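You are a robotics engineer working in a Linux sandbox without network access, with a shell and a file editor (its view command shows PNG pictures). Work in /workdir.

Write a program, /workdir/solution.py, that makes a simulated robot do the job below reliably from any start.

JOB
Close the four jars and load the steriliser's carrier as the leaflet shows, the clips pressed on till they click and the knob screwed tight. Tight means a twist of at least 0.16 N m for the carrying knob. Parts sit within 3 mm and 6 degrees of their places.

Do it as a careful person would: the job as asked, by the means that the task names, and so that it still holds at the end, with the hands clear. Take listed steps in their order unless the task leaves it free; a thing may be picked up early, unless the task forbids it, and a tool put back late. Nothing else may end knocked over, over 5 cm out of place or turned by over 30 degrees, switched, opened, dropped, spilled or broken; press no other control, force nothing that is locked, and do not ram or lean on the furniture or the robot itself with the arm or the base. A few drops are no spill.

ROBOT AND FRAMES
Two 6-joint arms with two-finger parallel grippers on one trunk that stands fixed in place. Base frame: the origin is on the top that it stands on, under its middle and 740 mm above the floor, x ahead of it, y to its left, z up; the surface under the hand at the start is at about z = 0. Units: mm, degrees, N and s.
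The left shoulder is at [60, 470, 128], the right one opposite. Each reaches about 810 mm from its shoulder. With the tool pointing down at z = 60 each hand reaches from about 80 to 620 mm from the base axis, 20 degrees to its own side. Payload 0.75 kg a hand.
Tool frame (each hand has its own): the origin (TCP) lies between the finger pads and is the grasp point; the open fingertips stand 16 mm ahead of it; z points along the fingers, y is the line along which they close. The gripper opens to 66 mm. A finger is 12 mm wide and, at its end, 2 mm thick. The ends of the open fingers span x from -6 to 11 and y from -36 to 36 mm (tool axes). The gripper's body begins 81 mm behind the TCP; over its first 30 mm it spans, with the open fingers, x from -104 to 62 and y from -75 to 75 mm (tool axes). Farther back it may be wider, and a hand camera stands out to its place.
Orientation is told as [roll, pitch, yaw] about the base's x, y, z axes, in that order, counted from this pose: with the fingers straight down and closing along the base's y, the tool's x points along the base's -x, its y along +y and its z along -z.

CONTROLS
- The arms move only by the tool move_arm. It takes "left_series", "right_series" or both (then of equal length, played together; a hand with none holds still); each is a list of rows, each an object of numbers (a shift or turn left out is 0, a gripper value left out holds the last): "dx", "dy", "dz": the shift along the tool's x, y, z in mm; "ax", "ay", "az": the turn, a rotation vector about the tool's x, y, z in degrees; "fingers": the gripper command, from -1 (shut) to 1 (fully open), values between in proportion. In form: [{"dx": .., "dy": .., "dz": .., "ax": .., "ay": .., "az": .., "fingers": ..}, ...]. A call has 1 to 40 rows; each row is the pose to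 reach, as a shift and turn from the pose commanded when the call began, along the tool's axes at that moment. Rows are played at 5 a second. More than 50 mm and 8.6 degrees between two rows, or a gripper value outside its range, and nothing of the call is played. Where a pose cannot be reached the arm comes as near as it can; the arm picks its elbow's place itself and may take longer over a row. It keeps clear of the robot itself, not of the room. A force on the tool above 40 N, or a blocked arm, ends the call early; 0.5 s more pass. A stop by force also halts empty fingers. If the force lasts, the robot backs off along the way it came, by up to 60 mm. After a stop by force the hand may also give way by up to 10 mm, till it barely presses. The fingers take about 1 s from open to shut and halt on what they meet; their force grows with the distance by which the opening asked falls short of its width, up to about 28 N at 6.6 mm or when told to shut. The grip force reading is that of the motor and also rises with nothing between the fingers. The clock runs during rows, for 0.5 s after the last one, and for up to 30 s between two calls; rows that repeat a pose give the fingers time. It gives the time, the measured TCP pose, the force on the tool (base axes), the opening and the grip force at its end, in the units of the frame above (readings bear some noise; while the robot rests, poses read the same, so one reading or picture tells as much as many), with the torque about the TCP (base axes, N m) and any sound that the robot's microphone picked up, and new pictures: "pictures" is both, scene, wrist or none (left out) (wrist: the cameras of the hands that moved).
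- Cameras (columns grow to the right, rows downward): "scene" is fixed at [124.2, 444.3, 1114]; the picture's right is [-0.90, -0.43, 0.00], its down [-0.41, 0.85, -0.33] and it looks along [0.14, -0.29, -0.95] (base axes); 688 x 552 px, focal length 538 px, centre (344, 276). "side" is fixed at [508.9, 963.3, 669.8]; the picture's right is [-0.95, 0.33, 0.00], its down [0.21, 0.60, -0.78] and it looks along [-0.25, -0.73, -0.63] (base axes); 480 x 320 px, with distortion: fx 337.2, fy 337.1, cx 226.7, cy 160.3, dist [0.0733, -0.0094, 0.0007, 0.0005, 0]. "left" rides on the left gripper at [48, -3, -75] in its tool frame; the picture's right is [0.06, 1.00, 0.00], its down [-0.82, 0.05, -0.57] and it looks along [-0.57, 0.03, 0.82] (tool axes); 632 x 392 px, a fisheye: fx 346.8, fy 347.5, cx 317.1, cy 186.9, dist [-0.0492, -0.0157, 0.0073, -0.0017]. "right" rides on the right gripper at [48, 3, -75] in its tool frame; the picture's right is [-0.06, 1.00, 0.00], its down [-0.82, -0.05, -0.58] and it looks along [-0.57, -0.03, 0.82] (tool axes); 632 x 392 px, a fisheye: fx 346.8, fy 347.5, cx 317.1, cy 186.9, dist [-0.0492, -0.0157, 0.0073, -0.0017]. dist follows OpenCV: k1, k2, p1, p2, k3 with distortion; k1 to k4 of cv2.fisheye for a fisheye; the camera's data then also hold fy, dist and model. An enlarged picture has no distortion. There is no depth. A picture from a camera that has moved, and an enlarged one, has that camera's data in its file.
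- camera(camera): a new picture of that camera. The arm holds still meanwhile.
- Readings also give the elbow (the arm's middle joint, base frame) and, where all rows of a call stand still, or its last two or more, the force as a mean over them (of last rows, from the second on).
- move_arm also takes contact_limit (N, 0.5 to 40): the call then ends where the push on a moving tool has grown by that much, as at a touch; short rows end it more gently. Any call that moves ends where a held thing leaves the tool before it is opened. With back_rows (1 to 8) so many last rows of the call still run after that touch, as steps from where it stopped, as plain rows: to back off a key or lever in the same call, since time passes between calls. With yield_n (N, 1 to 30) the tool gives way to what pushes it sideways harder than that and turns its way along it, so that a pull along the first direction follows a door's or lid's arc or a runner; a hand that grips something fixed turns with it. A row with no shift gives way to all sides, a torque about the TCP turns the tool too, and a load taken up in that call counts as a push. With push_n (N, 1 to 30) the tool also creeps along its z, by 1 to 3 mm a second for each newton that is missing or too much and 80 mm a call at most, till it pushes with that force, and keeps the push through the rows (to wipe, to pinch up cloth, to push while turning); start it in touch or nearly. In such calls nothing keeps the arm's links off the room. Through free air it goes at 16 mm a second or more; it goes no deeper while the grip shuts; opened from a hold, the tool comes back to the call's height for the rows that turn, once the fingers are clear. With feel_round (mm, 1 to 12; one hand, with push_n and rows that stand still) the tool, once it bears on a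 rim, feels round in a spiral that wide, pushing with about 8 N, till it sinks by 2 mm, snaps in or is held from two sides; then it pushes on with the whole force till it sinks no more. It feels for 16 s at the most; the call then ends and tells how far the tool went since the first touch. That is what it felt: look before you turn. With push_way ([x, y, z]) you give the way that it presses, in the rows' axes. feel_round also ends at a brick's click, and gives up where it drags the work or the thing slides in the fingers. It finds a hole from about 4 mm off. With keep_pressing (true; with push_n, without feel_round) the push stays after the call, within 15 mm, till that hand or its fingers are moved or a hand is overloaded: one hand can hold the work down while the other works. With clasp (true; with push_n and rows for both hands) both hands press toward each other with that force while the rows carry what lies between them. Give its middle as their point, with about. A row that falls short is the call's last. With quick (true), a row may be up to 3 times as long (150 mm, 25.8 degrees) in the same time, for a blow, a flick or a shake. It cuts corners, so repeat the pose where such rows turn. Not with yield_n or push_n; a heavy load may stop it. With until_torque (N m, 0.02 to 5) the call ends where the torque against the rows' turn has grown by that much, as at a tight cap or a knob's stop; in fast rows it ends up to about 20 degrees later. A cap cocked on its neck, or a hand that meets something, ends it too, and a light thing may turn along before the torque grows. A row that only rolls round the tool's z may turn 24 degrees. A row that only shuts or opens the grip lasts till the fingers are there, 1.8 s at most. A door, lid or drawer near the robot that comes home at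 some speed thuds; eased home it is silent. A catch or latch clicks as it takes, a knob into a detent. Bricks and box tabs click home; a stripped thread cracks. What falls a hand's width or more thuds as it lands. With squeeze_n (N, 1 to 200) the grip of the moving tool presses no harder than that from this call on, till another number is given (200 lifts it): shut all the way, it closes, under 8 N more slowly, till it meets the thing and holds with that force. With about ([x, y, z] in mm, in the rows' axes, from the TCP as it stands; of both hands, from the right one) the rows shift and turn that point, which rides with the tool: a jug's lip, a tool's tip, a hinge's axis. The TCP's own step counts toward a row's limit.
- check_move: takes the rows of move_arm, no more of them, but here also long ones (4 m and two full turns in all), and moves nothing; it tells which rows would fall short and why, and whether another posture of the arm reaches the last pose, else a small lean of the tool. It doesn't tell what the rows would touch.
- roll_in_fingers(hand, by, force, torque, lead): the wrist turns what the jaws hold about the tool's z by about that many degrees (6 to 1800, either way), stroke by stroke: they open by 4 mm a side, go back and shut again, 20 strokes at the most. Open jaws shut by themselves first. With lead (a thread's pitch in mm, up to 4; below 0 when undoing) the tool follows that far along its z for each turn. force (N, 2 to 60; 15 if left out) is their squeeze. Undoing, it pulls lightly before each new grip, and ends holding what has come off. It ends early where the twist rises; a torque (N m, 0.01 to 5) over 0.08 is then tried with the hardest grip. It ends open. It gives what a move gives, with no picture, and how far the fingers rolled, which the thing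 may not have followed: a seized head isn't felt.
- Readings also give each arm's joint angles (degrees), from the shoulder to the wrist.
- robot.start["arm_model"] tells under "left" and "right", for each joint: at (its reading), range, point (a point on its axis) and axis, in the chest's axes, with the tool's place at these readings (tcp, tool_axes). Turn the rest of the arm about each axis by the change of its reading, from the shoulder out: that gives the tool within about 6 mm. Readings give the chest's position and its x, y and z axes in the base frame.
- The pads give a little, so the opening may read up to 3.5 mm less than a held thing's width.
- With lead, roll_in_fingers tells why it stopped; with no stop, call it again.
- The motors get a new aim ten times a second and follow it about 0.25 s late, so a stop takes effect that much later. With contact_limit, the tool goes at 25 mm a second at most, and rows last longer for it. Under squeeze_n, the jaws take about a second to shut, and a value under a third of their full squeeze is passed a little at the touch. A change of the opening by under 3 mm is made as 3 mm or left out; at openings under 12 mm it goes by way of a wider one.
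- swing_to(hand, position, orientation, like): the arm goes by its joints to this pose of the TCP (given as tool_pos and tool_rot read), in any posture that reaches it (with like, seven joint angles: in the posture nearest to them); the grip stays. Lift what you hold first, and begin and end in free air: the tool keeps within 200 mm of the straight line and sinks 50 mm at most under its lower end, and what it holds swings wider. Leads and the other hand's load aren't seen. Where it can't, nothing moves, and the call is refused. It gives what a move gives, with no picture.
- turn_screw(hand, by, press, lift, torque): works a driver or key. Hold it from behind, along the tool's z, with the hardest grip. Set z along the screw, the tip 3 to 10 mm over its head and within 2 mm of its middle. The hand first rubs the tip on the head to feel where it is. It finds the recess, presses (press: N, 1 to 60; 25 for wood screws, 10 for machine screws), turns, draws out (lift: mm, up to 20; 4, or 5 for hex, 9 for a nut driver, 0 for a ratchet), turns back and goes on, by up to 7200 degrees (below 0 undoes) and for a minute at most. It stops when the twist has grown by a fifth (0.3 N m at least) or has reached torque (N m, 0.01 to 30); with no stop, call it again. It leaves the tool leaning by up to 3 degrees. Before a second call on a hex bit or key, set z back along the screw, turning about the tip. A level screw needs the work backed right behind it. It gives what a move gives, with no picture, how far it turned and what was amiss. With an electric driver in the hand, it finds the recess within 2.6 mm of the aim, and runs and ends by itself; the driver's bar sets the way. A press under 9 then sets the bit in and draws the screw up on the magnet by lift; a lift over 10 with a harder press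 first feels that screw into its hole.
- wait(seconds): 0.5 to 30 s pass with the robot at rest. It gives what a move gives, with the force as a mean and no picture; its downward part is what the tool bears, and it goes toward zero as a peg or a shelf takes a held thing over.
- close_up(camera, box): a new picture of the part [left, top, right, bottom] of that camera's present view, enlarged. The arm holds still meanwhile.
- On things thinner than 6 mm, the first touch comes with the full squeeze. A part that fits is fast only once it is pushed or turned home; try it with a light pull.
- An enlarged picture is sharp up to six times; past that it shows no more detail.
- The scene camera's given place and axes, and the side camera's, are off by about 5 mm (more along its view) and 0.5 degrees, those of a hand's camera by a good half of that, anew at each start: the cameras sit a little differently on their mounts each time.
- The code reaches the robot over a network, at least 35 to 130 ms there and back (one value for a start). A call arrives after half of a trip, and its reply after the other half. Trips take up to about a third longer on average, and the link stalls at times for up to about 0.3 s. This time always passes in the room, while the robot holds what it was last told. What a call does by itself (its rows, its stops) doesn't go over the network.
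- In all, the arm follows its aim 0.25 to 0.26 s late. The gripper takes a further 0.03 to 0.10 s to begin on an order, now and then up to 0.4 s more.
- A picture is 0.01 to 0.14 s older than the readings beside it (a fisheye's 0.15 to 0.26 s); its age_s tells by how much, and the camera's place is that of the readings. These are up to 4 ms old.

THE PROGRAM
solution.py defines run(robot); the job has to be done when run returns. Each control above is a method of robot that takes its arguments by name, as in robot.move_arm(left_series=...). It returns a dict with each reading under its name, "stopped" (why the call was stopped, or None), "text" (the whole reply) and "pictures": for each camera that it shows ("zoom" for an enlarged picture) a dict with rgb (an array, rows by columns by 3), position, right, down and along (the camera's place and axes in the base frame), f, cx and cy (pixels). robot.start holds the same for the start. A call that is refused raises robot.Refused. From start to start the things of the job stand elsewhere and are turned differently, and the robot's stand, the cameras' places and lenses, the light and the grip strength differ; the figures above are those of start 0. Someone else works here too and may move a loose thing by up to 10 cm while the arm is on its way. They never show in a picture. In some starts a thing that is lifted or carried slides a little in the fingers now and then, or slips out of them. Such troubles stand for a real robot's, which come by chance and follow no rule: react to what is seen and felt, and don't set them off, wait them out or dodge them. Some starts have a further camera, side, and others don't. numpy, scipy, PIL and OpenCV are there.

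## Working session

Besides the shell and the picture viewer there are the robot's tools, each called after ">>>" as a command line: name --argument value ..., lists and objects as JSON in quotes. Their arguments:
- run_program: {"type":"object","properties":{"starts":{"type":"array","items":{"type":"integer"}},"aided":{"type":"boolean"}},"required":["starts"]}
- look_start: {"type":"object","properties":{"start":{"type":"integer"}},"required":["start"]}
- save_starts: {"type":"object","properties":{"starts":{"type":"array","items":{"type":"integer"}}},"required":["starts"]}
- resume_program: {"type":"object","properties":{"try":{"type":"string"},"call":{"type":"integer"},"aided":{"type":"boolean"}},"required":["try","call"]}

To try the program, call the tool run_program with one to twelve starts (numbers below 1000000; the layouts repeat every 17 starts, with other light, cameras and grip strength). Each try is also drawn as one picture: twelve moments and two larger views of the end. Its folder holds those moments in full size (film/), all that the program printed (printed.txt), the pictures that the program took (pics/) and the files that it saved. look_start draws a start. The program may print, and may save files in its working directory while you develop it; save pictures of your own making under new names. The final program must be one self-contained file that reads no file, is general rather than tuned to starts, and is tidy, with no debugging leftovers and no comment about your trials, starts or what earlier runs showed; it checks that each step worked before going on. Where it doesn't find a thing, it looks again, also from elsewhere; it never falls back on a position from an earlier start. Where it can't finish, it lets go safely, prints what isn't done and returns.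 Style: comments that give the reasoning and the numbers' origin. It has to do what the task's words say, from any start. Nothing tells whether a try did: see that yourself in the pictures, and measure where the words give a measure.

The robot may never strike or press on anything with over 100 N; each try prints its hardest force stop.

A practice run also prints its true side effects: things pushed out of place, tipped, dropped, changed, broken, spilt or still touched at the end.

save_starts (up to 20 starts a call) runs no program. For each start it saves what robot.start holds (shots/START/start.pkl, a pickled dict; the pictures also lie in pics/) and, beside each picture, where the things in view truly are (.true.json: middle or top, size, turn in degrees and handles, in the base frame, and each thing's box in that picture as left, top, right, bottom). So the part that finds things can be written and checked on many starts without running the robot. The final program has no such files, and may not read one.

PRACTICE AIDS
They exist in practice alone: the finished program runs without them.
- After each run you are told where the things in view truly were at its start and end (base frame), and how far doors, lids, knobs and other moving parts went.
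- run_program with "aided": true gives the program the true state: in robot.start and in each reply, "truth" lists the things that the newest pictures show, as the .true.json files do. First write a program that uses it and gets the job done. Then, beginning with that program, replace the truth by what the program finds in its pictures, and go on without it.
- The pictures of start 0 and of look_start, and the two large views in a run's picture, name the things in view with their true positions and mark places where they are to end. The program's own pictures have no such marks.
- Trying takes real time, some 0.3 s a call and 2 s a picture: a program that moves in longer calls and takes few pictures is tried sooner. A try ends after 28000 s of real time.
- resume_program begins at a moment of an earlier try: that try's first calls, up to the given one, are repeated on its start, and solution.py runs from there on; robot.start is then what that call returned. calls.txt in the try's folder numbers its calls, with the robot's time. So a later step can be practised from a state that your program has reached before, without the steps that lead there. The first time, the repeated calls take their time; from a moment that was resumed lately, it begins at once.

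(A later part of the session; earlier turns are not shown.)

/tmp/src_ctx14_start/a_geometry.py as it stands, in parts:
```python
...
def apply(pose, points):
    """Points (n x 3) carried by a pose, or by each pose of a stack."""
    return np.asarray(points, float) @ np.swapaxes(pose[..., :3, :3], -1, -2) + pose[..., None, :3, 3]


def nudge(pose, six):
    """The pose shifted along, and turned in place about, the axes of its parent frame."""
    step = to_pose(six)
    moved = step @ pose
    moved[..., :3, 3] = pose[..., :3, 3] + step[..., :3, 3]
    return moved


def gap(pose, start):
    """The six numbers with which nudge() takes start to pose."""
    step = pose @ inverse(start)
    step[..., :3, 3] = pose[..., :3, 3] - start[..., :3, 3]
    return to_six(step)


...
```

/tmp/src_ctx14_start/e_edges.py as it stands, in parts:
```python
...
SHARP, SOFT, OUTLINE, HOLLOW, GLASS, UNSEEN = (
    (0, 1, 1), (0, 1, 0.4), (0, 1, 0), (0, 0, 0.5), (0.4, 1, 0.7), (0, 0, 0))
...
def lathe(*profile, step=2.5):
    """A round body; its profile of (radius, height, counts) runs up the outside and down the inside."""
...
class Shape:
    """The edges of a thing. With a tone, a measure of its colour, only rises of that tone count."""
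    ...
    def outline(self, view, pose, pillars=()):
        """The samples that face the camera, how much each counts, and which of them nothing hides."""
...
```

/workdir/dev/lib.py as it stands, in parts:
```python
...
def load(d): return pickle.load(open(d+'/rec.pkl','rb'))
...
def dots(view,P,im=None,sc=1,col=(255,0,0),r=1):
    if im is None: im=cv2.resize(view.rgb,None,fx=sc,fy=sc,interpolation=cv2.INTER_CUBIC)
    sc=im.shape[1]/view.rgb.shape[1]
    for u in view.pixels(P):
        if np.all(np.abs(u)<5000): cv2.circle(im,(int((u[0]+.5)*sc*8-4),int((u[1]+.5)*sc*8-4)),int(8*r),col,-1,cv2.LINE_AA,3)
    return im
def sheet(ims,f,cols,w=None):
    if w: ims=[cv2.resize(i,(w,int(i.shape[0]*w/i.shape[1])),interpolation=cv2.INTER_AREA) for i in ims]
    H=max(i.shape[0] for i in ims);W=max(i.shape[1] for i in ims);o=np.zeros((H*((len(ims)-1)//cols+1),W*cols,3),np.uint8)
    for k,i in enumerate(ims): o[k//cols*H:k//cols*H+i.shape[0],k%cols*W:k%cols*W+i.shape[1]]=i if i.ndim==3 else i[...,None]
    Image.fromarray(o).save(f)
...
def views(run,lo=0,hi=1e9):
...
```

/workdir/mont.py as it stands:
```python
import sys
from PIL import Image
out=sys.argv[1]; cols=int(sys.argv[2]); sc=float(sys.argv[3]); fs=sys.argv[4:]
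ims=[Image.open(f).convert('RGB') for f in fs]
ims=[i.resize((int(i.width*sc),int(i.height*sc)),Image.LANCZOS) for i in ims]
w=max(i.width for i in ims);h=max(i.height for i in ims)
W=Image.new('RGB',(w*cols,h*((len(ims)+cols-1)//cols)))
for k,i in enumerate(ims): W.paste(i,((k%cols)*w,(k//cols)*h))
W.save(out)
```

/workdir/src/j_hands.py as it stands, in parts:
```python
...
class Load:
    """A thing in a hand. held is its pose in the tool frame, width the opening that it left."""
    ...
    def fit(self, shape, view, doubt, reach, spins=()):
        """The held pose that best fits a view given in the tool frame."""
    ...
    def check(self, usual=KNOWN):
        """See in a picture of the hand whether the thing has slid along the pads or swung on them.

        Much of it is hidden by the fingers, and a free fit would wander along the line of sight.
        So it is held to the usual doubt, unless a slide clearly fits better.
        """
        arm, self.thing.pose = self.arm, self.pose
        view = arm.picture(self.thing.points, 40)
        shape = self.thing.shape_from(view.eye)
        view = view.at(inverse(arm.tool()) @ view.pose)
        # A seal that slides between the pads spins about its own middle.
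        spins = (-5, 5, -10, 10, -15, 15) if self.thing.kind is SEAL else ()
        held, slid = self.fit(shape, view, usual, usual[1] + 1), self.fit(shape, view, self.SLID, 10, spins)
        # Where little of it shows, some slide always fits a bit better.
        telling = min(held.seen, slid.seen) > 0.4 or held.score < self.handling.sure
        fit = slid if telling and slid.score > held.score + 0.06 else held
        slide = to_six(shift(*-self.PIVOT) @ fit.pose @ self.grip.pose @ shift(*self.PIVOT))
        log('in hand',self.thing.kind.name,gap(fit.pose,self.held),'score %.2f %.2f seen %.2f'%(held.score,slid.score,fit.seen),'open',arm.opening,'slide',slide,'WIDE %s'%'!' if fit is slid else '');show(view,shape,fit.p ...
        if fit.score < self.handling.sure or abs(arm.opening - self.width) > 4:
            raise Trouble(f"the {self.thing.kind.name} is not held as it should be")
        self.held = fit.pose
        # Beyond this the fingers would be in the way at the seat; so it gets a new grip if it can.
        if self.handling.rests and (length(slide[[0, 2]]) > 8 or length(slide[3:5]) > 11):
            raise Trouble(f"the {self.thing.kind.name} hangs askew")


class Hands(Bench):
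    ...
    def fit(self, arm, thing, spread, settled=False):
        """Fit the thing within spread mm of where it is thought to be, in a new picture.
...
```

View /tmp/m.png

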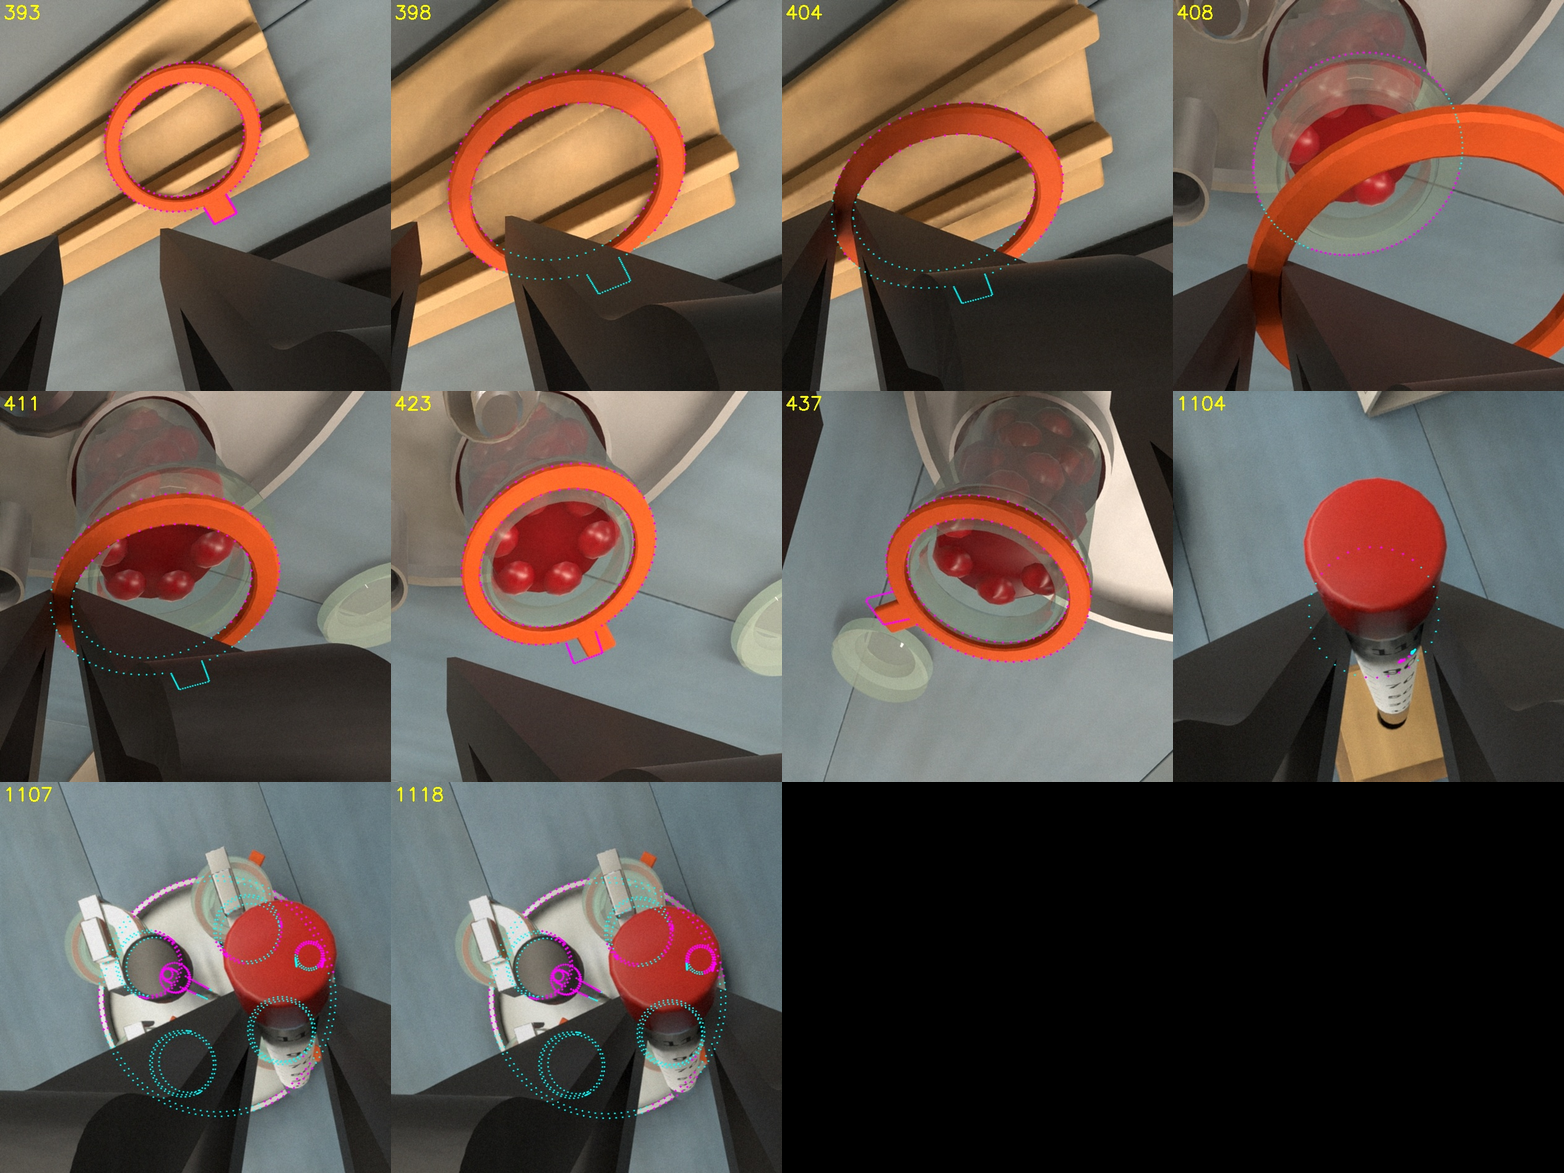

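```bash
cd /workdir && cat > /tmp/t2.py <<'EOF'
exec(open('/workdir/dev/lib.py').read())
st,calls,S=load('runs/'+sys.argv[1]);side=sys.argv[2];name=sys.argv[3]
for i in range(int(sys.argv[4])-1,int(sys.argv[5])):
    n,k,r=calls[i]
    if not isinstance(r,dict) or side+'_tool_pos' not in r: continue
    j=[t for t in r.get('truth') or [] if name in t['name']]
    print(i+1,n,r[side+'_tool_pos'],r[side+'_tool_rot'],r[side+'_grip_width'],[(t['centre'],t['tilt'],t['foot_top_z']) for t in j][:1])
EOF
python3 /tmp/t2.py 039_start255 right thermo 1098 1107; grep -h 'in hand thermo' runs/03[89]_*/out.txt | cut -c1-170; python3 mont.py /tmp/m.png 4 0.62 runs/039_start255/v1093* runs/039_start255/v1098* runs/039_start255/v1104* $(for s in 245 246 247 249 250; do c=$(grep 'in hand thermo' runs/039_start$s/out.txt | head -1 | sed 's/\[\([0-9]*\)\].*/\1/'); ls runs/039_start$s/v$(printf %04d $c)*; done)
```

```text
1099 swing_to [563.0, -162.2, 154.8] [5.3, 40.8, -98.3] 27.6 [([573.0, -156.0, 98.0], 0, [6.0, 190.0])]
1100 swing_to [566.0, -158.3, 149.4] [5.6, 40.7, -97.7] 27.6 [([573.0, -156.0, 98.0], 0, [6.0, 190.0])]
1101 move_arm [567.6, -157.6, 150.2] [6.4, 40.9, -97.2] 12.6 [([574.0, -156.0, 98.0], 0, [6.0, 190.0])]
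1102 move_arm [569.0, -158.5, 209.5] [6.6, 40.9, -97.9] 12.6 [([574.0, -157.0, 158.0], 0, [65.0, 250.0])]
1103 wait [568.9, -158.3, 210.1] [6.7, 41.0, -97.8] 12.6 [([574.0, -157.0, 158.0], 0, [66.0, 250.0])]
1105 move_arm [433.6, -14.4, 287.5] [4.8, 30.7, -103.1] 12.6 [([429.0, -24.0, 230.0], 12, [138.0, 322.0])]
1106 wait [433.6, -14.4, 287.5] [4.9, 30.7, -103.0] 12.6 [([429.0, -24.0, 230.0], 12, [138.0, 322.0])]
[1053] in hand thermometer [ 0.51 -0.33  0.49 -0.01  0.4   0.26] score 0.85 0.82 seen 0.64 open 12.7 slide [-0.03 -0.04 -0.91  0.15  0.38  0.11] 
[1070] in hand thermometer [-3.22  0.45  4.08 -0.5   0.04  0.24] score 0.70 0.85 seen 0.62 open 12.7 slide [-3.31 -0.06  3.1  -0.35  0.42  0.35] WIDE !
[1125] in hand thermometer [-3.28  0.14  5.07 -0.09 -0.02 -0.14] score 0.66 0.73 seen 0.48 open 12.6 slide [-3.93  0.78  4.65 -0.6  -0.19 -0.14] WIDE !
[1131] in hand thermometer [-0.07 -0.43 -0.12  0.11 -0.11  0.16] score 0.71 0.72 seen 0.49 open 12.6 slide [-3.79  0.84  4.74 -0.49 -0.3   0.02] 
[1111] in hand thermometer [-1.59 -0.35  1.91  0.05 -0.98 -0.2 ] score 0.83 0.88 seen 0.36 open 12.6 slide [-1.29  0.   -1.18  0.06 -0.98 -0.27] 
[1110] in hand thermometer [-0.5   0.24  0.23 -0.02 -0.   -0.1 ] score 0.90 0.91 seen 0.79 open 12.6 slide [ 0.62 -0.02  0.96 -0.1  -0.05 -0.33] 
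[1073] in hand thermometer [ 0.65  0.49  0.7  -0.02  0.2   0.18] score 0.70 0.75 seen 0.51 open 12.6 slide [ 0.63 -0.39 -0.09  0.24  0.45  0.36] 
[1079] in hand thermometer [ 0.1   0.27  0.19 -0.01  0.14  0.01] score 0.88 0.88 seen 0.48 open 12.6 slide [ 0.47 -0.11 -0.16  0.23  0.59  0.37] 
[1225] in hand thermometer [ 0.77  0.37  0.1  -0.01 -0.04  0.47] score 0.87 0.75 seen 0.55 open 12.6 slide [ 0.28 -0.15 -0.35  0.56 -0.27  0.32] 
[1231] in hand thermometer [ 0.41  0.16  0.32 -0.05  0.18 -0.06] score 0.88 0.88 seen 0.53 open 12.6 slide [ 0.37 -0.2  -0.36  0.51 -0.09  0.26] 
[1078] in hand thermometer [ 4.92  0.6   4.28  0.01  2.19 -0.95] score 0.66 0.54 seen 0.65 open 12.2 slide [ 1.22  0.34  1.02 -0.13  2.25 -0.8 ] 
[1086] in hand thermometer [-0.69 -0.94 -0.81  0.19 -0.32  0.27] score 0.68 0.49 seen 0.65 open 12.2 slide [ 1.14  0.25  0.78  0.06  1.94 -0.52] 
[1109] in hand thermometer [ 0.72 -0.13  0.79  0.02  0.32 -0.05] score 0.87 0.44 seen 0.61 open 12.5 slide [ 1.17 -0.06 -1.17 -0.01  0.48  0.08] 
[1117] in hand thermometer [ 0.05 -0.14  0.06  0.03  0.03  0.04] score 0.85 0.38 seen 0.61 open 12.5 slide [ 1.16 -0.07 -1.16  0.02  0.51  0.12] 
[1211] in hand thermometer [ 0.23  0.89 -0.08 -0.04  0.02 -0.33] score 0.91 0.37 seen 0.66 open 12.5 slide [-2.51  0.04 -0.31 -0.09 -0.44 -0.02] 
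[1217] in hand thermometer [ 0.04  0.08 -0.09 -0.02  0.   -0.02] score 0.91 0.91 seen 0.66 open 12.5 slide [-2.47  0.05 -0.4  -0.11 -0.44 -0.04] 
[1200] in hand thermometer [ 0.57  1.35  0.33 -0.03  0.16 -0.26] score 0.80 0.59 seen 0.68 open 12.5 slide [ 3.67 -0.09 -2.99  0.39  0.32 -0.06] 
[1208] in hand thermometer [-0.46  0.22 -0.51 -0.04 -0.2  -0.06] score 0.87 0.86 seen 0.68 open 12.5 slide [ 3.59 -0.05 -3.12  0.35  0.11 -0.12] 
[1093] in hand thermometer [ 0.63 -0.25  0.36 -0.04  0.22  0.15] score 0.89 0.89 seen 0.56 open 12.5 slide [-1.   -0.11 -0.5  -0.26 -0.05  0.24] 
[1099] in hand thermometer [-0.02  0.03 -0.08 -0.01 -0.02 -0.  ] score 0.88 0.89 seen 0.56 open 12.5 slide [-0.99 -0.1  -0.55 -0.27 -0.06  0.23] 
[1139] in hand thermometer [-3.57  0.32  8.07 -0.38  0.99  0.08] score 0.64 0.87 seen 0.61 open 12.5 slide [-3.52  0.11  5.22 -0.38  0.82  0.18] WIDE !
[1145] in hand thermometer [-0.17  0.31 -0.02 -0.07 -0.06 -0.1 ] score 0.86 0.85 seen 0.62 open 12.5 slide [-3.57  0.11  5.32 -0.45  0.76  0.08] 
[1053] in hand thermometer [ 2.83 -0.46  3.16  0.07  1.44  0.29] score 0.69 0.71 seen 0.70 open 13.3 slide [-1.51  0.21 -0.71  0.07  1.28  0.29] 
[1059] in hand thermometer [-8.08 -0.08  8.97  0.31  0.15 -0.41] score 0.67 0.84 seen 0.70 open 13.3 slide [-9.86 -0.04  8.    0.39  1.43 -0.12] WIDE !
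[1179] in hand thermometer [ 0.25 -0.23  0.33  0.01  0.21  0.09] score 0.88 0.88 seen 0.64 open 12.6 slide [-0.9  -0.05 -0.45  0.01  0.21  0.09] 
[1188] in hand thermometer [ 0.1   0.02  0.11 -0.    0.05 -0.01] score 0.87 0.86 seen 0.65 open 12.6 slide [-0.89 -0.06 -0.43  0.01  0.26  0.07] 
[1147] in hand thermometer [-1.16 -0.75 -1.59  0.08 -0.61  0.33] score 0.83 0.82 seen 0.56 open 12.4 slide [-0.92  0.01  0.32  0.08 -0.79  0.33] 
[1156] in hand thermometer [11.41 -0.77 10.39 -0.5   5.68  0.67] score 0.34 0.89 seen 0.46 open 12.4 slide [-0.21 -0.5   0.56 -0.4   4.9   1.  ] WIDE !
[1024] in hand thermometer [ 0.11 -0.84 -0.   -0.01  0.16  0.46] score 0.88 0.88 seen 0.70 open 12.5 slide [-0.2  -0.    0.37 -0.01  0.12  0.46] 
[1030] in hand thermometer [-0.22  0.01 -0.09 -0.01 -0.07 -0.01] score 0.88 0.87 seen 0.70 open 12.5 slide [-0.28 -0.04  0.42 -0.02  0.05  0.45] 
[1080] in hand thermometer [ 1.08 -0.56  0.2   0.07  0.44  0.24] score 0.87 0.87 seen 0.68 open 12.6 slide [ 1.24  0.   -1.36  0.07  0.76  0.24] 
[1088] in hand thermometer [-0.    0.17 -0.04 -0.04  0.01 -0.07] score 0.83 0.83 seen 0.65 open 12.6 slide [ 1.23 -0.02 -1.41  0.04  0.77  0.17] 
[1099] in hand thermometer [ 0.83 -0.19  0.19 -0.09  0.24  0.21] score 0.87 0.87 seen 0.71 open 12.7 slide [ 1.36  0.05 -1.57 -0.09  0.05  0.21] 
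[1107] in hand thermometer [ 0.1   0.72  0.05 -0.17  0.05 -0.24] score 0.86 0.87 seen 0.70 open 12.7 slide [ 1.38  0.01 -1.61 -0.26  0.1  -0.03] 
[1110] in hand thermometer [ 0.24 -0.05  0.14  0.01  0.05 -0.06] score 0.86 0.86 seen 0.68 open 12.4 slide [ 1.4  -0.14 -0.32  0.01 -0.11 -0.06] 
[1116] in hand thermometer [-0.01  0.28 -0.04 -0.06  0.01 -0.09] score 0.83 0.83 seen 0.66 open 12.4 slide [ 1.38 -0.13 -0.37 -0.05 -0.1  -0.14] 
[1123] in hand thermometer [ 0.63 -0.35  0.09 -0.04  0.19  0.2 ] score 0.89 0.89 seen 0.68 open 12.5 slide [ 0.94 -0.04 -0.64 -0.04  0.2   0.2 ] 
[1129] in hand thermometer [-0.    0.43 -0.07 -0.1  -0.   -0.14] score 0.92 0.92 seen 0.68 open 12.5 slide [ 0.94 -0.04 -0.71 -0.14  0.2   0.07] 
[1216] in hand thermometer [ 0.35  0.35  0.21  0.05  0.25 -0.26] score 0.88 0.43 seen 0.61 open 12.6 slide [-0.75 -0.04 -0.94  0.05  0.11 -0.26] 
[1224] in hand thermometer [ 0.   -0.09 -0.04  0.03  0.01  0.02] score 0.87 0.46 seen 0.62 open 12.6 slide [-0.75 -0.03 -0.98  0.09  0.12 -0.24] 
[1104] in hand thermometer [21.47  1.9  24.78 -0.53 12.26 -0.51] score 0.62 0.88 seen 0.87 open 12.6 slide [-4.07  0.01  5.21 -0.53 12.07 -0.51] WIDE !
[1097] in hand thermometer [-0.01 -0.32  0.05  0.1   0.09  0.04] score 0.83 0.83 seen 0.63 open 12.6 slide [ 1.39 -0.07 -0.92  0.1   0.04  0.04] 
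[1103] in hand thermometer [-0.01  0.1   0.02 -0.01  0.02 -0.05] score 0.85 0.84 seen 0.63 open 12.6 slide [ 1.35 -0.08 -0.93  0.09  0.06 -0.02] 
[1161] in hand thermometer [ 0.44 -0.46  0.5   0.01  0.3   0.22] score 0.89 0.89 seen 0.71 open 12.4 slide [ 1.53 -0.03  0.07  0.01 -0.08  0.22] 
[1167] in hand thermometer [-0.06 -0.19 -0.04  0.03 -0.03  0.06] score 0.89 0.89 seen 0.71 open 12.4 slide [ 1.52 -0.04  0.08  0.04 -0.11  0.29] 
```

View /tmp/m.png

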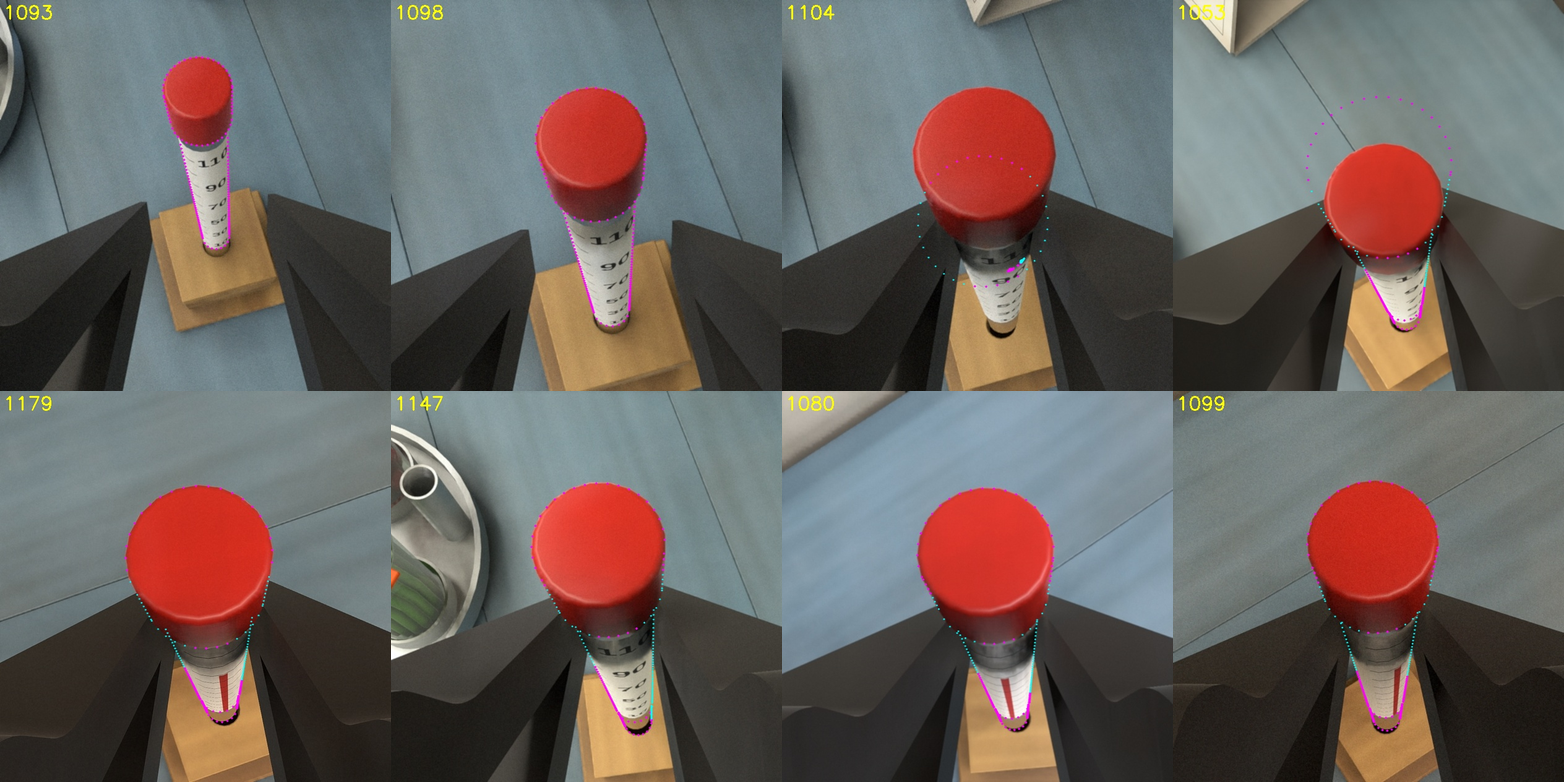

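```bash
cd /workdir && cat > /tmp/t3.py <<'EOF'
exec(open('/workdir/dev/lib.py').read())
import re
NEWS = Shape(
    lathe((0, 0, UNSEEN), (7, 0, OUTLINE), (7, 52, OUTLINE), (7, 53, UNSEEN), step=8),
    lathe((0, 55.8, UNSEEN), (7.25, 55.8, OUTLINE), (7.25, 160, OUTLINE), (7.25, 161, UNSEEN), step=6),
    lathe((0, 170.8, UNSEEN), (8.5, 170.8, OUTLINE), (8.5, 183.3, OUTLINE), (7.9, 184, OUTLINE), (0, 184, UNSEEN), step=0.8))
ims=[]
L=object.__new__(Load)
for run in sorted(glob.glob('/workdir/runs/03[89]_*')):
    run=run.split('/')[-1]
    G={};k=0
    for l in open(f'/workdir/runs/{run}/out.txt'):
        m=re.match(r'\[(\d+)\] in hand thermometer \[([^\]]*)\] score (\S+) (\S+)',l)
        if m: G[int(m[1])]=(np.array(m[2].split(),float),m[3],m[4],k%2);k+=1
    if not G: continue
    for call,v,pose,pil in views(run,min(G)):
        if call in G:
            g,a,b,second=G[call]
            held=nudge(pose,-g);L.held=held
            u=Load.KNOWN if second else Load.NEW
            h,s=L.fit(NEWS,v,u,u[1]+1),L.fit(NEWS,v,Load.SLID,10)
            print(run[4:],call,'old',g[[0,2,4]],a,b,'new',gap(h.pose,held)[[0,2,4]],'%.2f'%h.score,gap(s.pose,held)[[0,2,4]],'%.2f seen %.2f'%(s.score,s.seen))
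            f=s if s.score>h.score+.06 else h
            if min(h.score,float(a))<.72:
                e,c,fr=NEWS.outline(v,f.pose);im=dots(v,apply(f.pose,e[fr,:3]),col=(0,255,255),r=1.5);cv2.putText(im,f'{run[9:]} {call}',(5,30),0,1,(255,255,0),2);ims.append(im)
sheet(ims[:15],'/tmp/m.png',5,320)
EOF
python3 /tmp/t3.py
```

```text
start223 1053 old [0.51 0.49 0.4 ] 0.85 0.82 new [0.16 0.49 0.16] 0.82 [0.17 0.51 0.17] 0.82 seen 0.62
start223 1070 old [-3.22  4.08  0.04] 0.70 0.85 new [3.5  4.19 2.48] 0.44 [-3.33  4.24  0.02] 0.84 seen 0.57
start223 1125 old [-3.28  5.07 -0.02] 0.66 0.73 new [-0.37  0.63 -0.15] 0.58 [-1.56  6.3  -0.02] 0.60 seen 0.57
start223 1131 old [-0.07 -0.12 -0.11] 0.71 0.72 new [-2.38 -3.54 -1.91] 0.59 [ 1.25 -1.5  -0.41] 0.63 seen 0.55
start235 1111 old [-1.59  1.91 -0.98] 0.83 0.88 new [-1.75  2.11 -1.2 ] 0.80 [-13.48  11.96  -5.93] 0.74 seen 0.44
start236 1110 old [-0.5   0.23 -0.  ] 0.90 0.91 new [-0.58  0.18 -0.05] 0.90 [-0.02  1.17  0.32] 0.89 seen 0.84
start237 1073 old [0.65 0.7  0.2 ] 0.70 0.75 new [-0.4  -0.41 -0.26] 0.53 [0.06 6.16 0.55] 0.52 seen 0.56
start237 1079 old [0.1  0.19 0.14] 0.88 0.88 new [-0.17 -0.02  0.02] 0.87 [-0.77  0.98 -0.12] 0.63 seen 0.54
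start238 1225 old [ 0.77  0.1  -0.04] 0.87 0.75 new [0.85 0.26 0.09] 0.69 [1.35 0.34 0.14] 0.55 seen 0.68
start238 1231 old [0.41 0.32 0.18] 0.88 0.88 new [0.42 0.4  0.2 ] 0.84 [0.43 0.41 0.2 ] 0.84 seen 0.59
start239 1078 old [4.92 4.28 2.19] 0.66 0.54 new [0.67 0.22 0.28] 0.62 [5.27 4.31 2.32] 0.73 seen 0.65
start239 1086 old [-0.69 -0.81 -0.32] 0.68 0.49 new [ 0.37 -0.04  0.13] 0.73 [ 0.48 -0.07  0.16] 0.73 seen 0.64
start241 1109 old [0.72 0.79 0.32] 0.87 0.44 new [0.71 0.86 0.32] 0.88 [29.73 23.83 12.15] 0.58 seen 0.47
start241 1117 old [0.05 0.06 0.03] 0.85 0.38 new [-0.03  0.01 -0.  ] 0.86 [-0.01  0.04  0.01] 0.86 seen 0.58
start242 1211 old [ 0.23 -0.08  0.02] 0.91 0.37 new [ 0.22 -0.06  0.02] 0.91 [28.68 22.59 11.7 ] 0.43 seen 0.56
start242 1217 old [ 0.04 -0.09  0.  ] 0.91 0.91 new [ 0.05 -0.04  0.01] 0.90 [ 0.07 -0.05  0.01] 0.90 seen 0.57
start243 1200 old [0.57 0.33 0.16] 0.80 0.59 new [ 0.1  -0.16 -0.06] 0.90 [-0.05  4.63  0.2 ] 0.55 seen 0.75
start243 1208 old [-0.46 -0.51 -0.2 ] 0.87 0.86 new [-0.47 -0.52 -0.21] 0.89 [-0.43 -0.49 -0.19] 0.88 seen 0.71
start244 1093 old [0.63 0.36 0.22] 0.89 0.89 new [0.58 0.41 0.21] 0.87 [0.61 0.42 0.22] 0.88 seen 0.58
start244 1099 old [-0.02 -0.08 -0.02] 0.88 0.89 new [-0.08 -0.07 -0.04] 0.89 [-0.07 -0.07 -0.04] 0.89 seen 0.58
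start244 1139 old [-3.57  8.07  0.99] 0.64 0.87 new [-2.45 -0.53  0.35] 0.50 [-4.34  8.73  0.79] 0.88 seen 0.56
start244 1145 old [-0.17 -0.02 -0.06] 0.86 0.85 new [-0.28  0.11 -0.08] 0.81 [28.06 26.74 11.85] 0.50 seen 0.48
start245 1053 old [2.83 3.16 1.44] 0.69 0.71 new [2.89 2.73 1.21] 0.44 [-7.73 10.24  0.54] 0.67 seen 0.56
start245 1059 old [-8.08  8.97  0.15] 0.67 0.84 new [-0.12 -0.17 -0.23] 0.43 [-8.01  9.03  0.18] 0.85 seen 0.55
start246 1179 old [0.25 0.33 0.21] 0.88 0.88 new [0.15 0.4  0.18] 0.87 [0.13 0.41 0.17] 0.87 seen 0.57
start246 1188 old [0.1  0.11 0.05] 0.87 0.86 new [-0.03  0.17  0.01] 0.87 [-0.11  0.2  -0.02] 0.88 seen 0.57
start247 1147 old [-1.16 -1.59 -0.61] 0.83 0.82 new [0.78 0.05 0.25] 0.83 [0.9  0.01 0.3 ] 0.84 seen 0.59
start247 1156 old [11.41 10.39  5.68] 0.34 0.89 new [0.76 1.22 0.83] 0.27 [13.7   8.21  6.32] 0.56 seen 0.49
start248 1024 old [ 0.11 -0.    0.16] 0.88 0.88 new [0.1  0.07 0.16] 0.87 [ 0.05 -0.01  0.14] 0.87 seen 0.67
start248 1030 old [-0.22 -0.09 -0.07] 0.88 0.87 new [-0.29 -0.06 -0.1 ] 0.87 [-0.32 -0.05 -0.11] 0.87 seen 0.67
start249 1080 old [1.08 0.2  0.44] 0.87 0.87 new [1.07 0.27 0.44] 0.87 [1.06 0.23 0.43] 0.87 seen 0.64
start249 1088 old [-0.   -0.04  0.01] 0.83 0.83 new [0.01 0.03 0.02] 0.83 [0.01 0.02 0.02] 0.83 seen 0.63
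start250 1099 old [0.83 0.19 0.24] 0.87 0.87 new [0.87 0.24 0.26] 0.89 [0.88 0.23 0.26] 0.89 seen 0.70
start250 1107 old [0.1  0.05 0.05] 0.86 0.87 new [0.1  0.03 0.05] 0.86 [0.1  0.05 0.05] 0.86 seen 0.70
start251 1110 old [0.24 0.14 0.05] 0.86 0.86 new [0.27 0.12 0.06] 0.85 [0.28 0.14 0.06] 0.84 seen 0.71
start251 1116 old [-0.01 -0.04  0.01] 0.83 0.83 new [-0.01 -0.04  0.01] 0.84 [-0.03 -0.07  0.  ] 0.83 seen 0.70
start252 1123 old [0.63 0.09 0.19] 0.89 0.89 new [0.64 0.19 0.2 ] 0.86 [0.65 0.2  0.2 ] 0.87 seen 0.66
start252 1129 old [-0.   -0.07 -0.  ] 0.92 0.92 new [-0.02 -0.02 -0.01] 0.90 [-0.03 -0.01 -0.01] 0.90 seen 0.66
start253 1216 old [0.35 0.21 0.25] 0.88 0.43 new [0.32 0.26 0.25] 0.88 [0.36 0.28 0.26] 0.89 seen 0.57
start253 1224 old [ 0.   -0.04  0.01] 0.87 0.46 new [-0.04  0.08  0.  ] 0.86 [-0.07  0.09 -0.  ] 0.86 seen 0.58
start255 1104 old [21.47 24.78 12.26] 0.62 0.88 new [2.48 1.97 0.95] 0.78 [19.88 27.26 12.27] 0.74 seen 0.50
start257 1097 old [-0.01  0.05  0.09] 0.83 0.83 new [-0.07  0.2   0.08] 0.81 [-0.07  0.2   0.08] 0.81 seen 0.64
start257 1103 old [-0.01  0.02  0.02] 0.85 0.84 new [0.03 0.12 0.04] 0.82 [0.01 0.15 0.04] 0.83 seen 0.65
start260 1161 old [0.44 0.5  0.3 ] 0.89 0.89 new [0.45 0.55 0.31] 0.88 [0.47 0.56 0.31] 0.89 seen 0.73
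start260 1167 old [-0.06 -0.04 -0.03] 0.89 0.89 new [-0.05 -0.02 -0.02] 0.87 [-0.06 -0.01 -0.02] 0.88 seen 0.74
```

View /tmp/m.png

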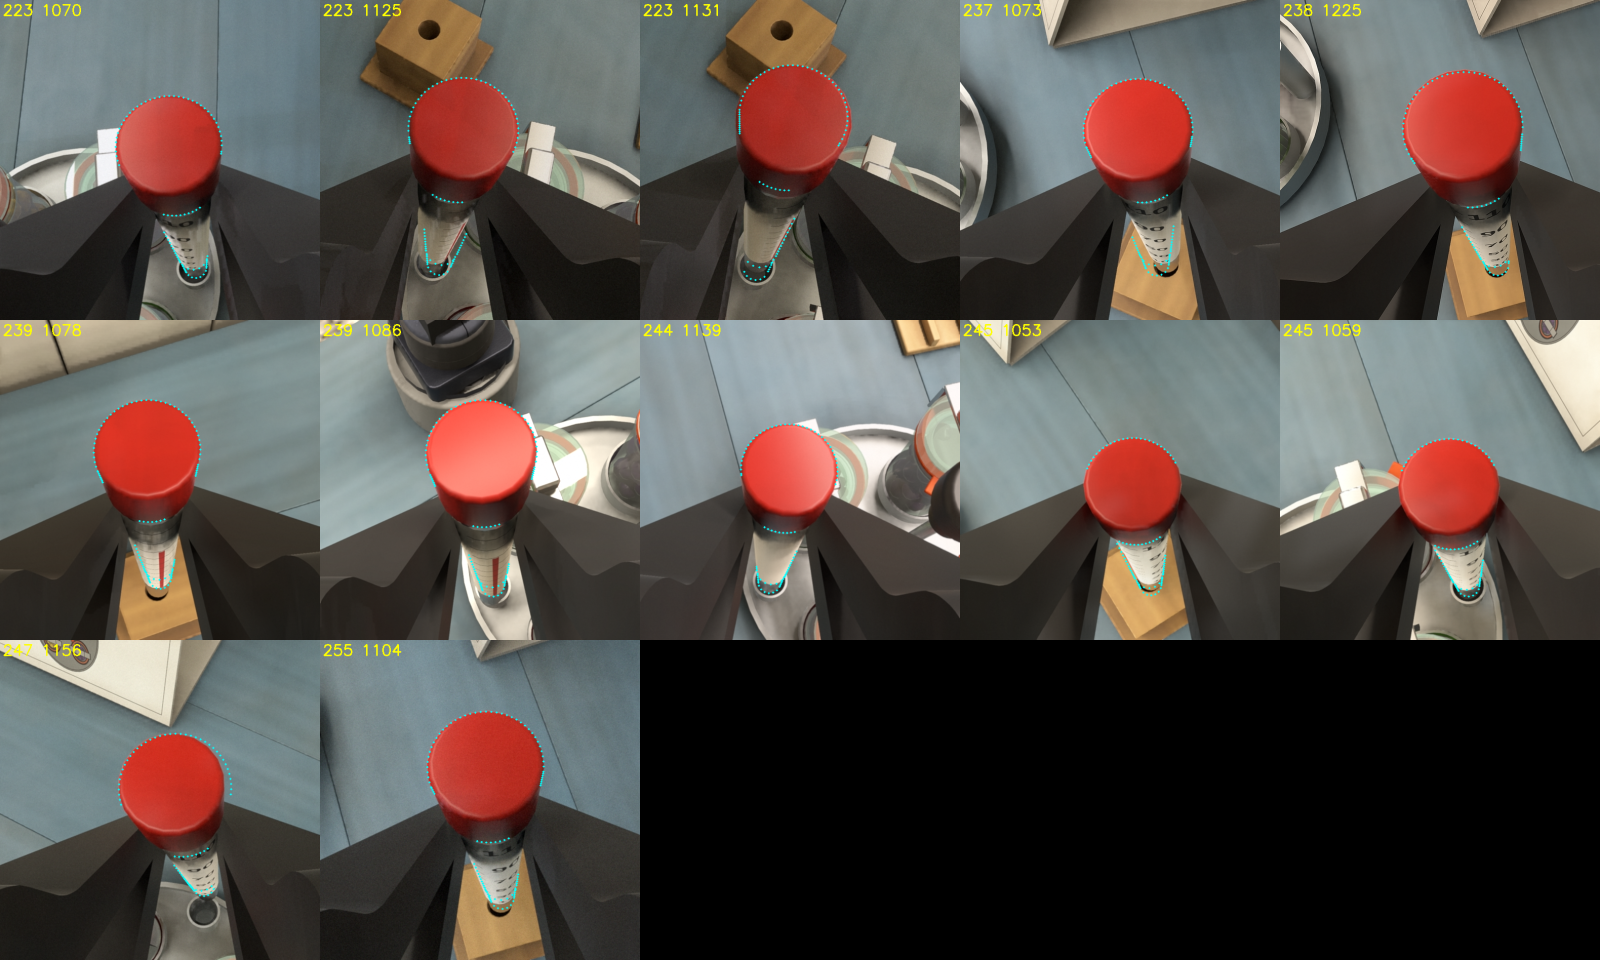

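```bash
cd /workdir && ls && wc -l src/* && cat mk.sh && cat dev/cur.py
```

```text
dev
mk.sh
mont.py
pics
runs
shots
solution.py
src
start0
   121 src/a_geometry.py
   103 src/b_camera.py
   346 src/c_arm.py
   147 src/d_room.py
   225 src/e_edges.py
   102 src/f_shapes.py
   242 src/g_find.py
   381 src/h_bench.py
   238 src/i_plan.py
   366 src/j_hands.py
   456 src/k_job.py
  2727 total
#!/bin/bash
cd /workdir; cat src/[a-z]_*.py dev/cur.py "$@" dev/rec.py > solution.py; python3 -c "import ast;ast.parse(open('solution.py').read())"
RESUME=[]
```

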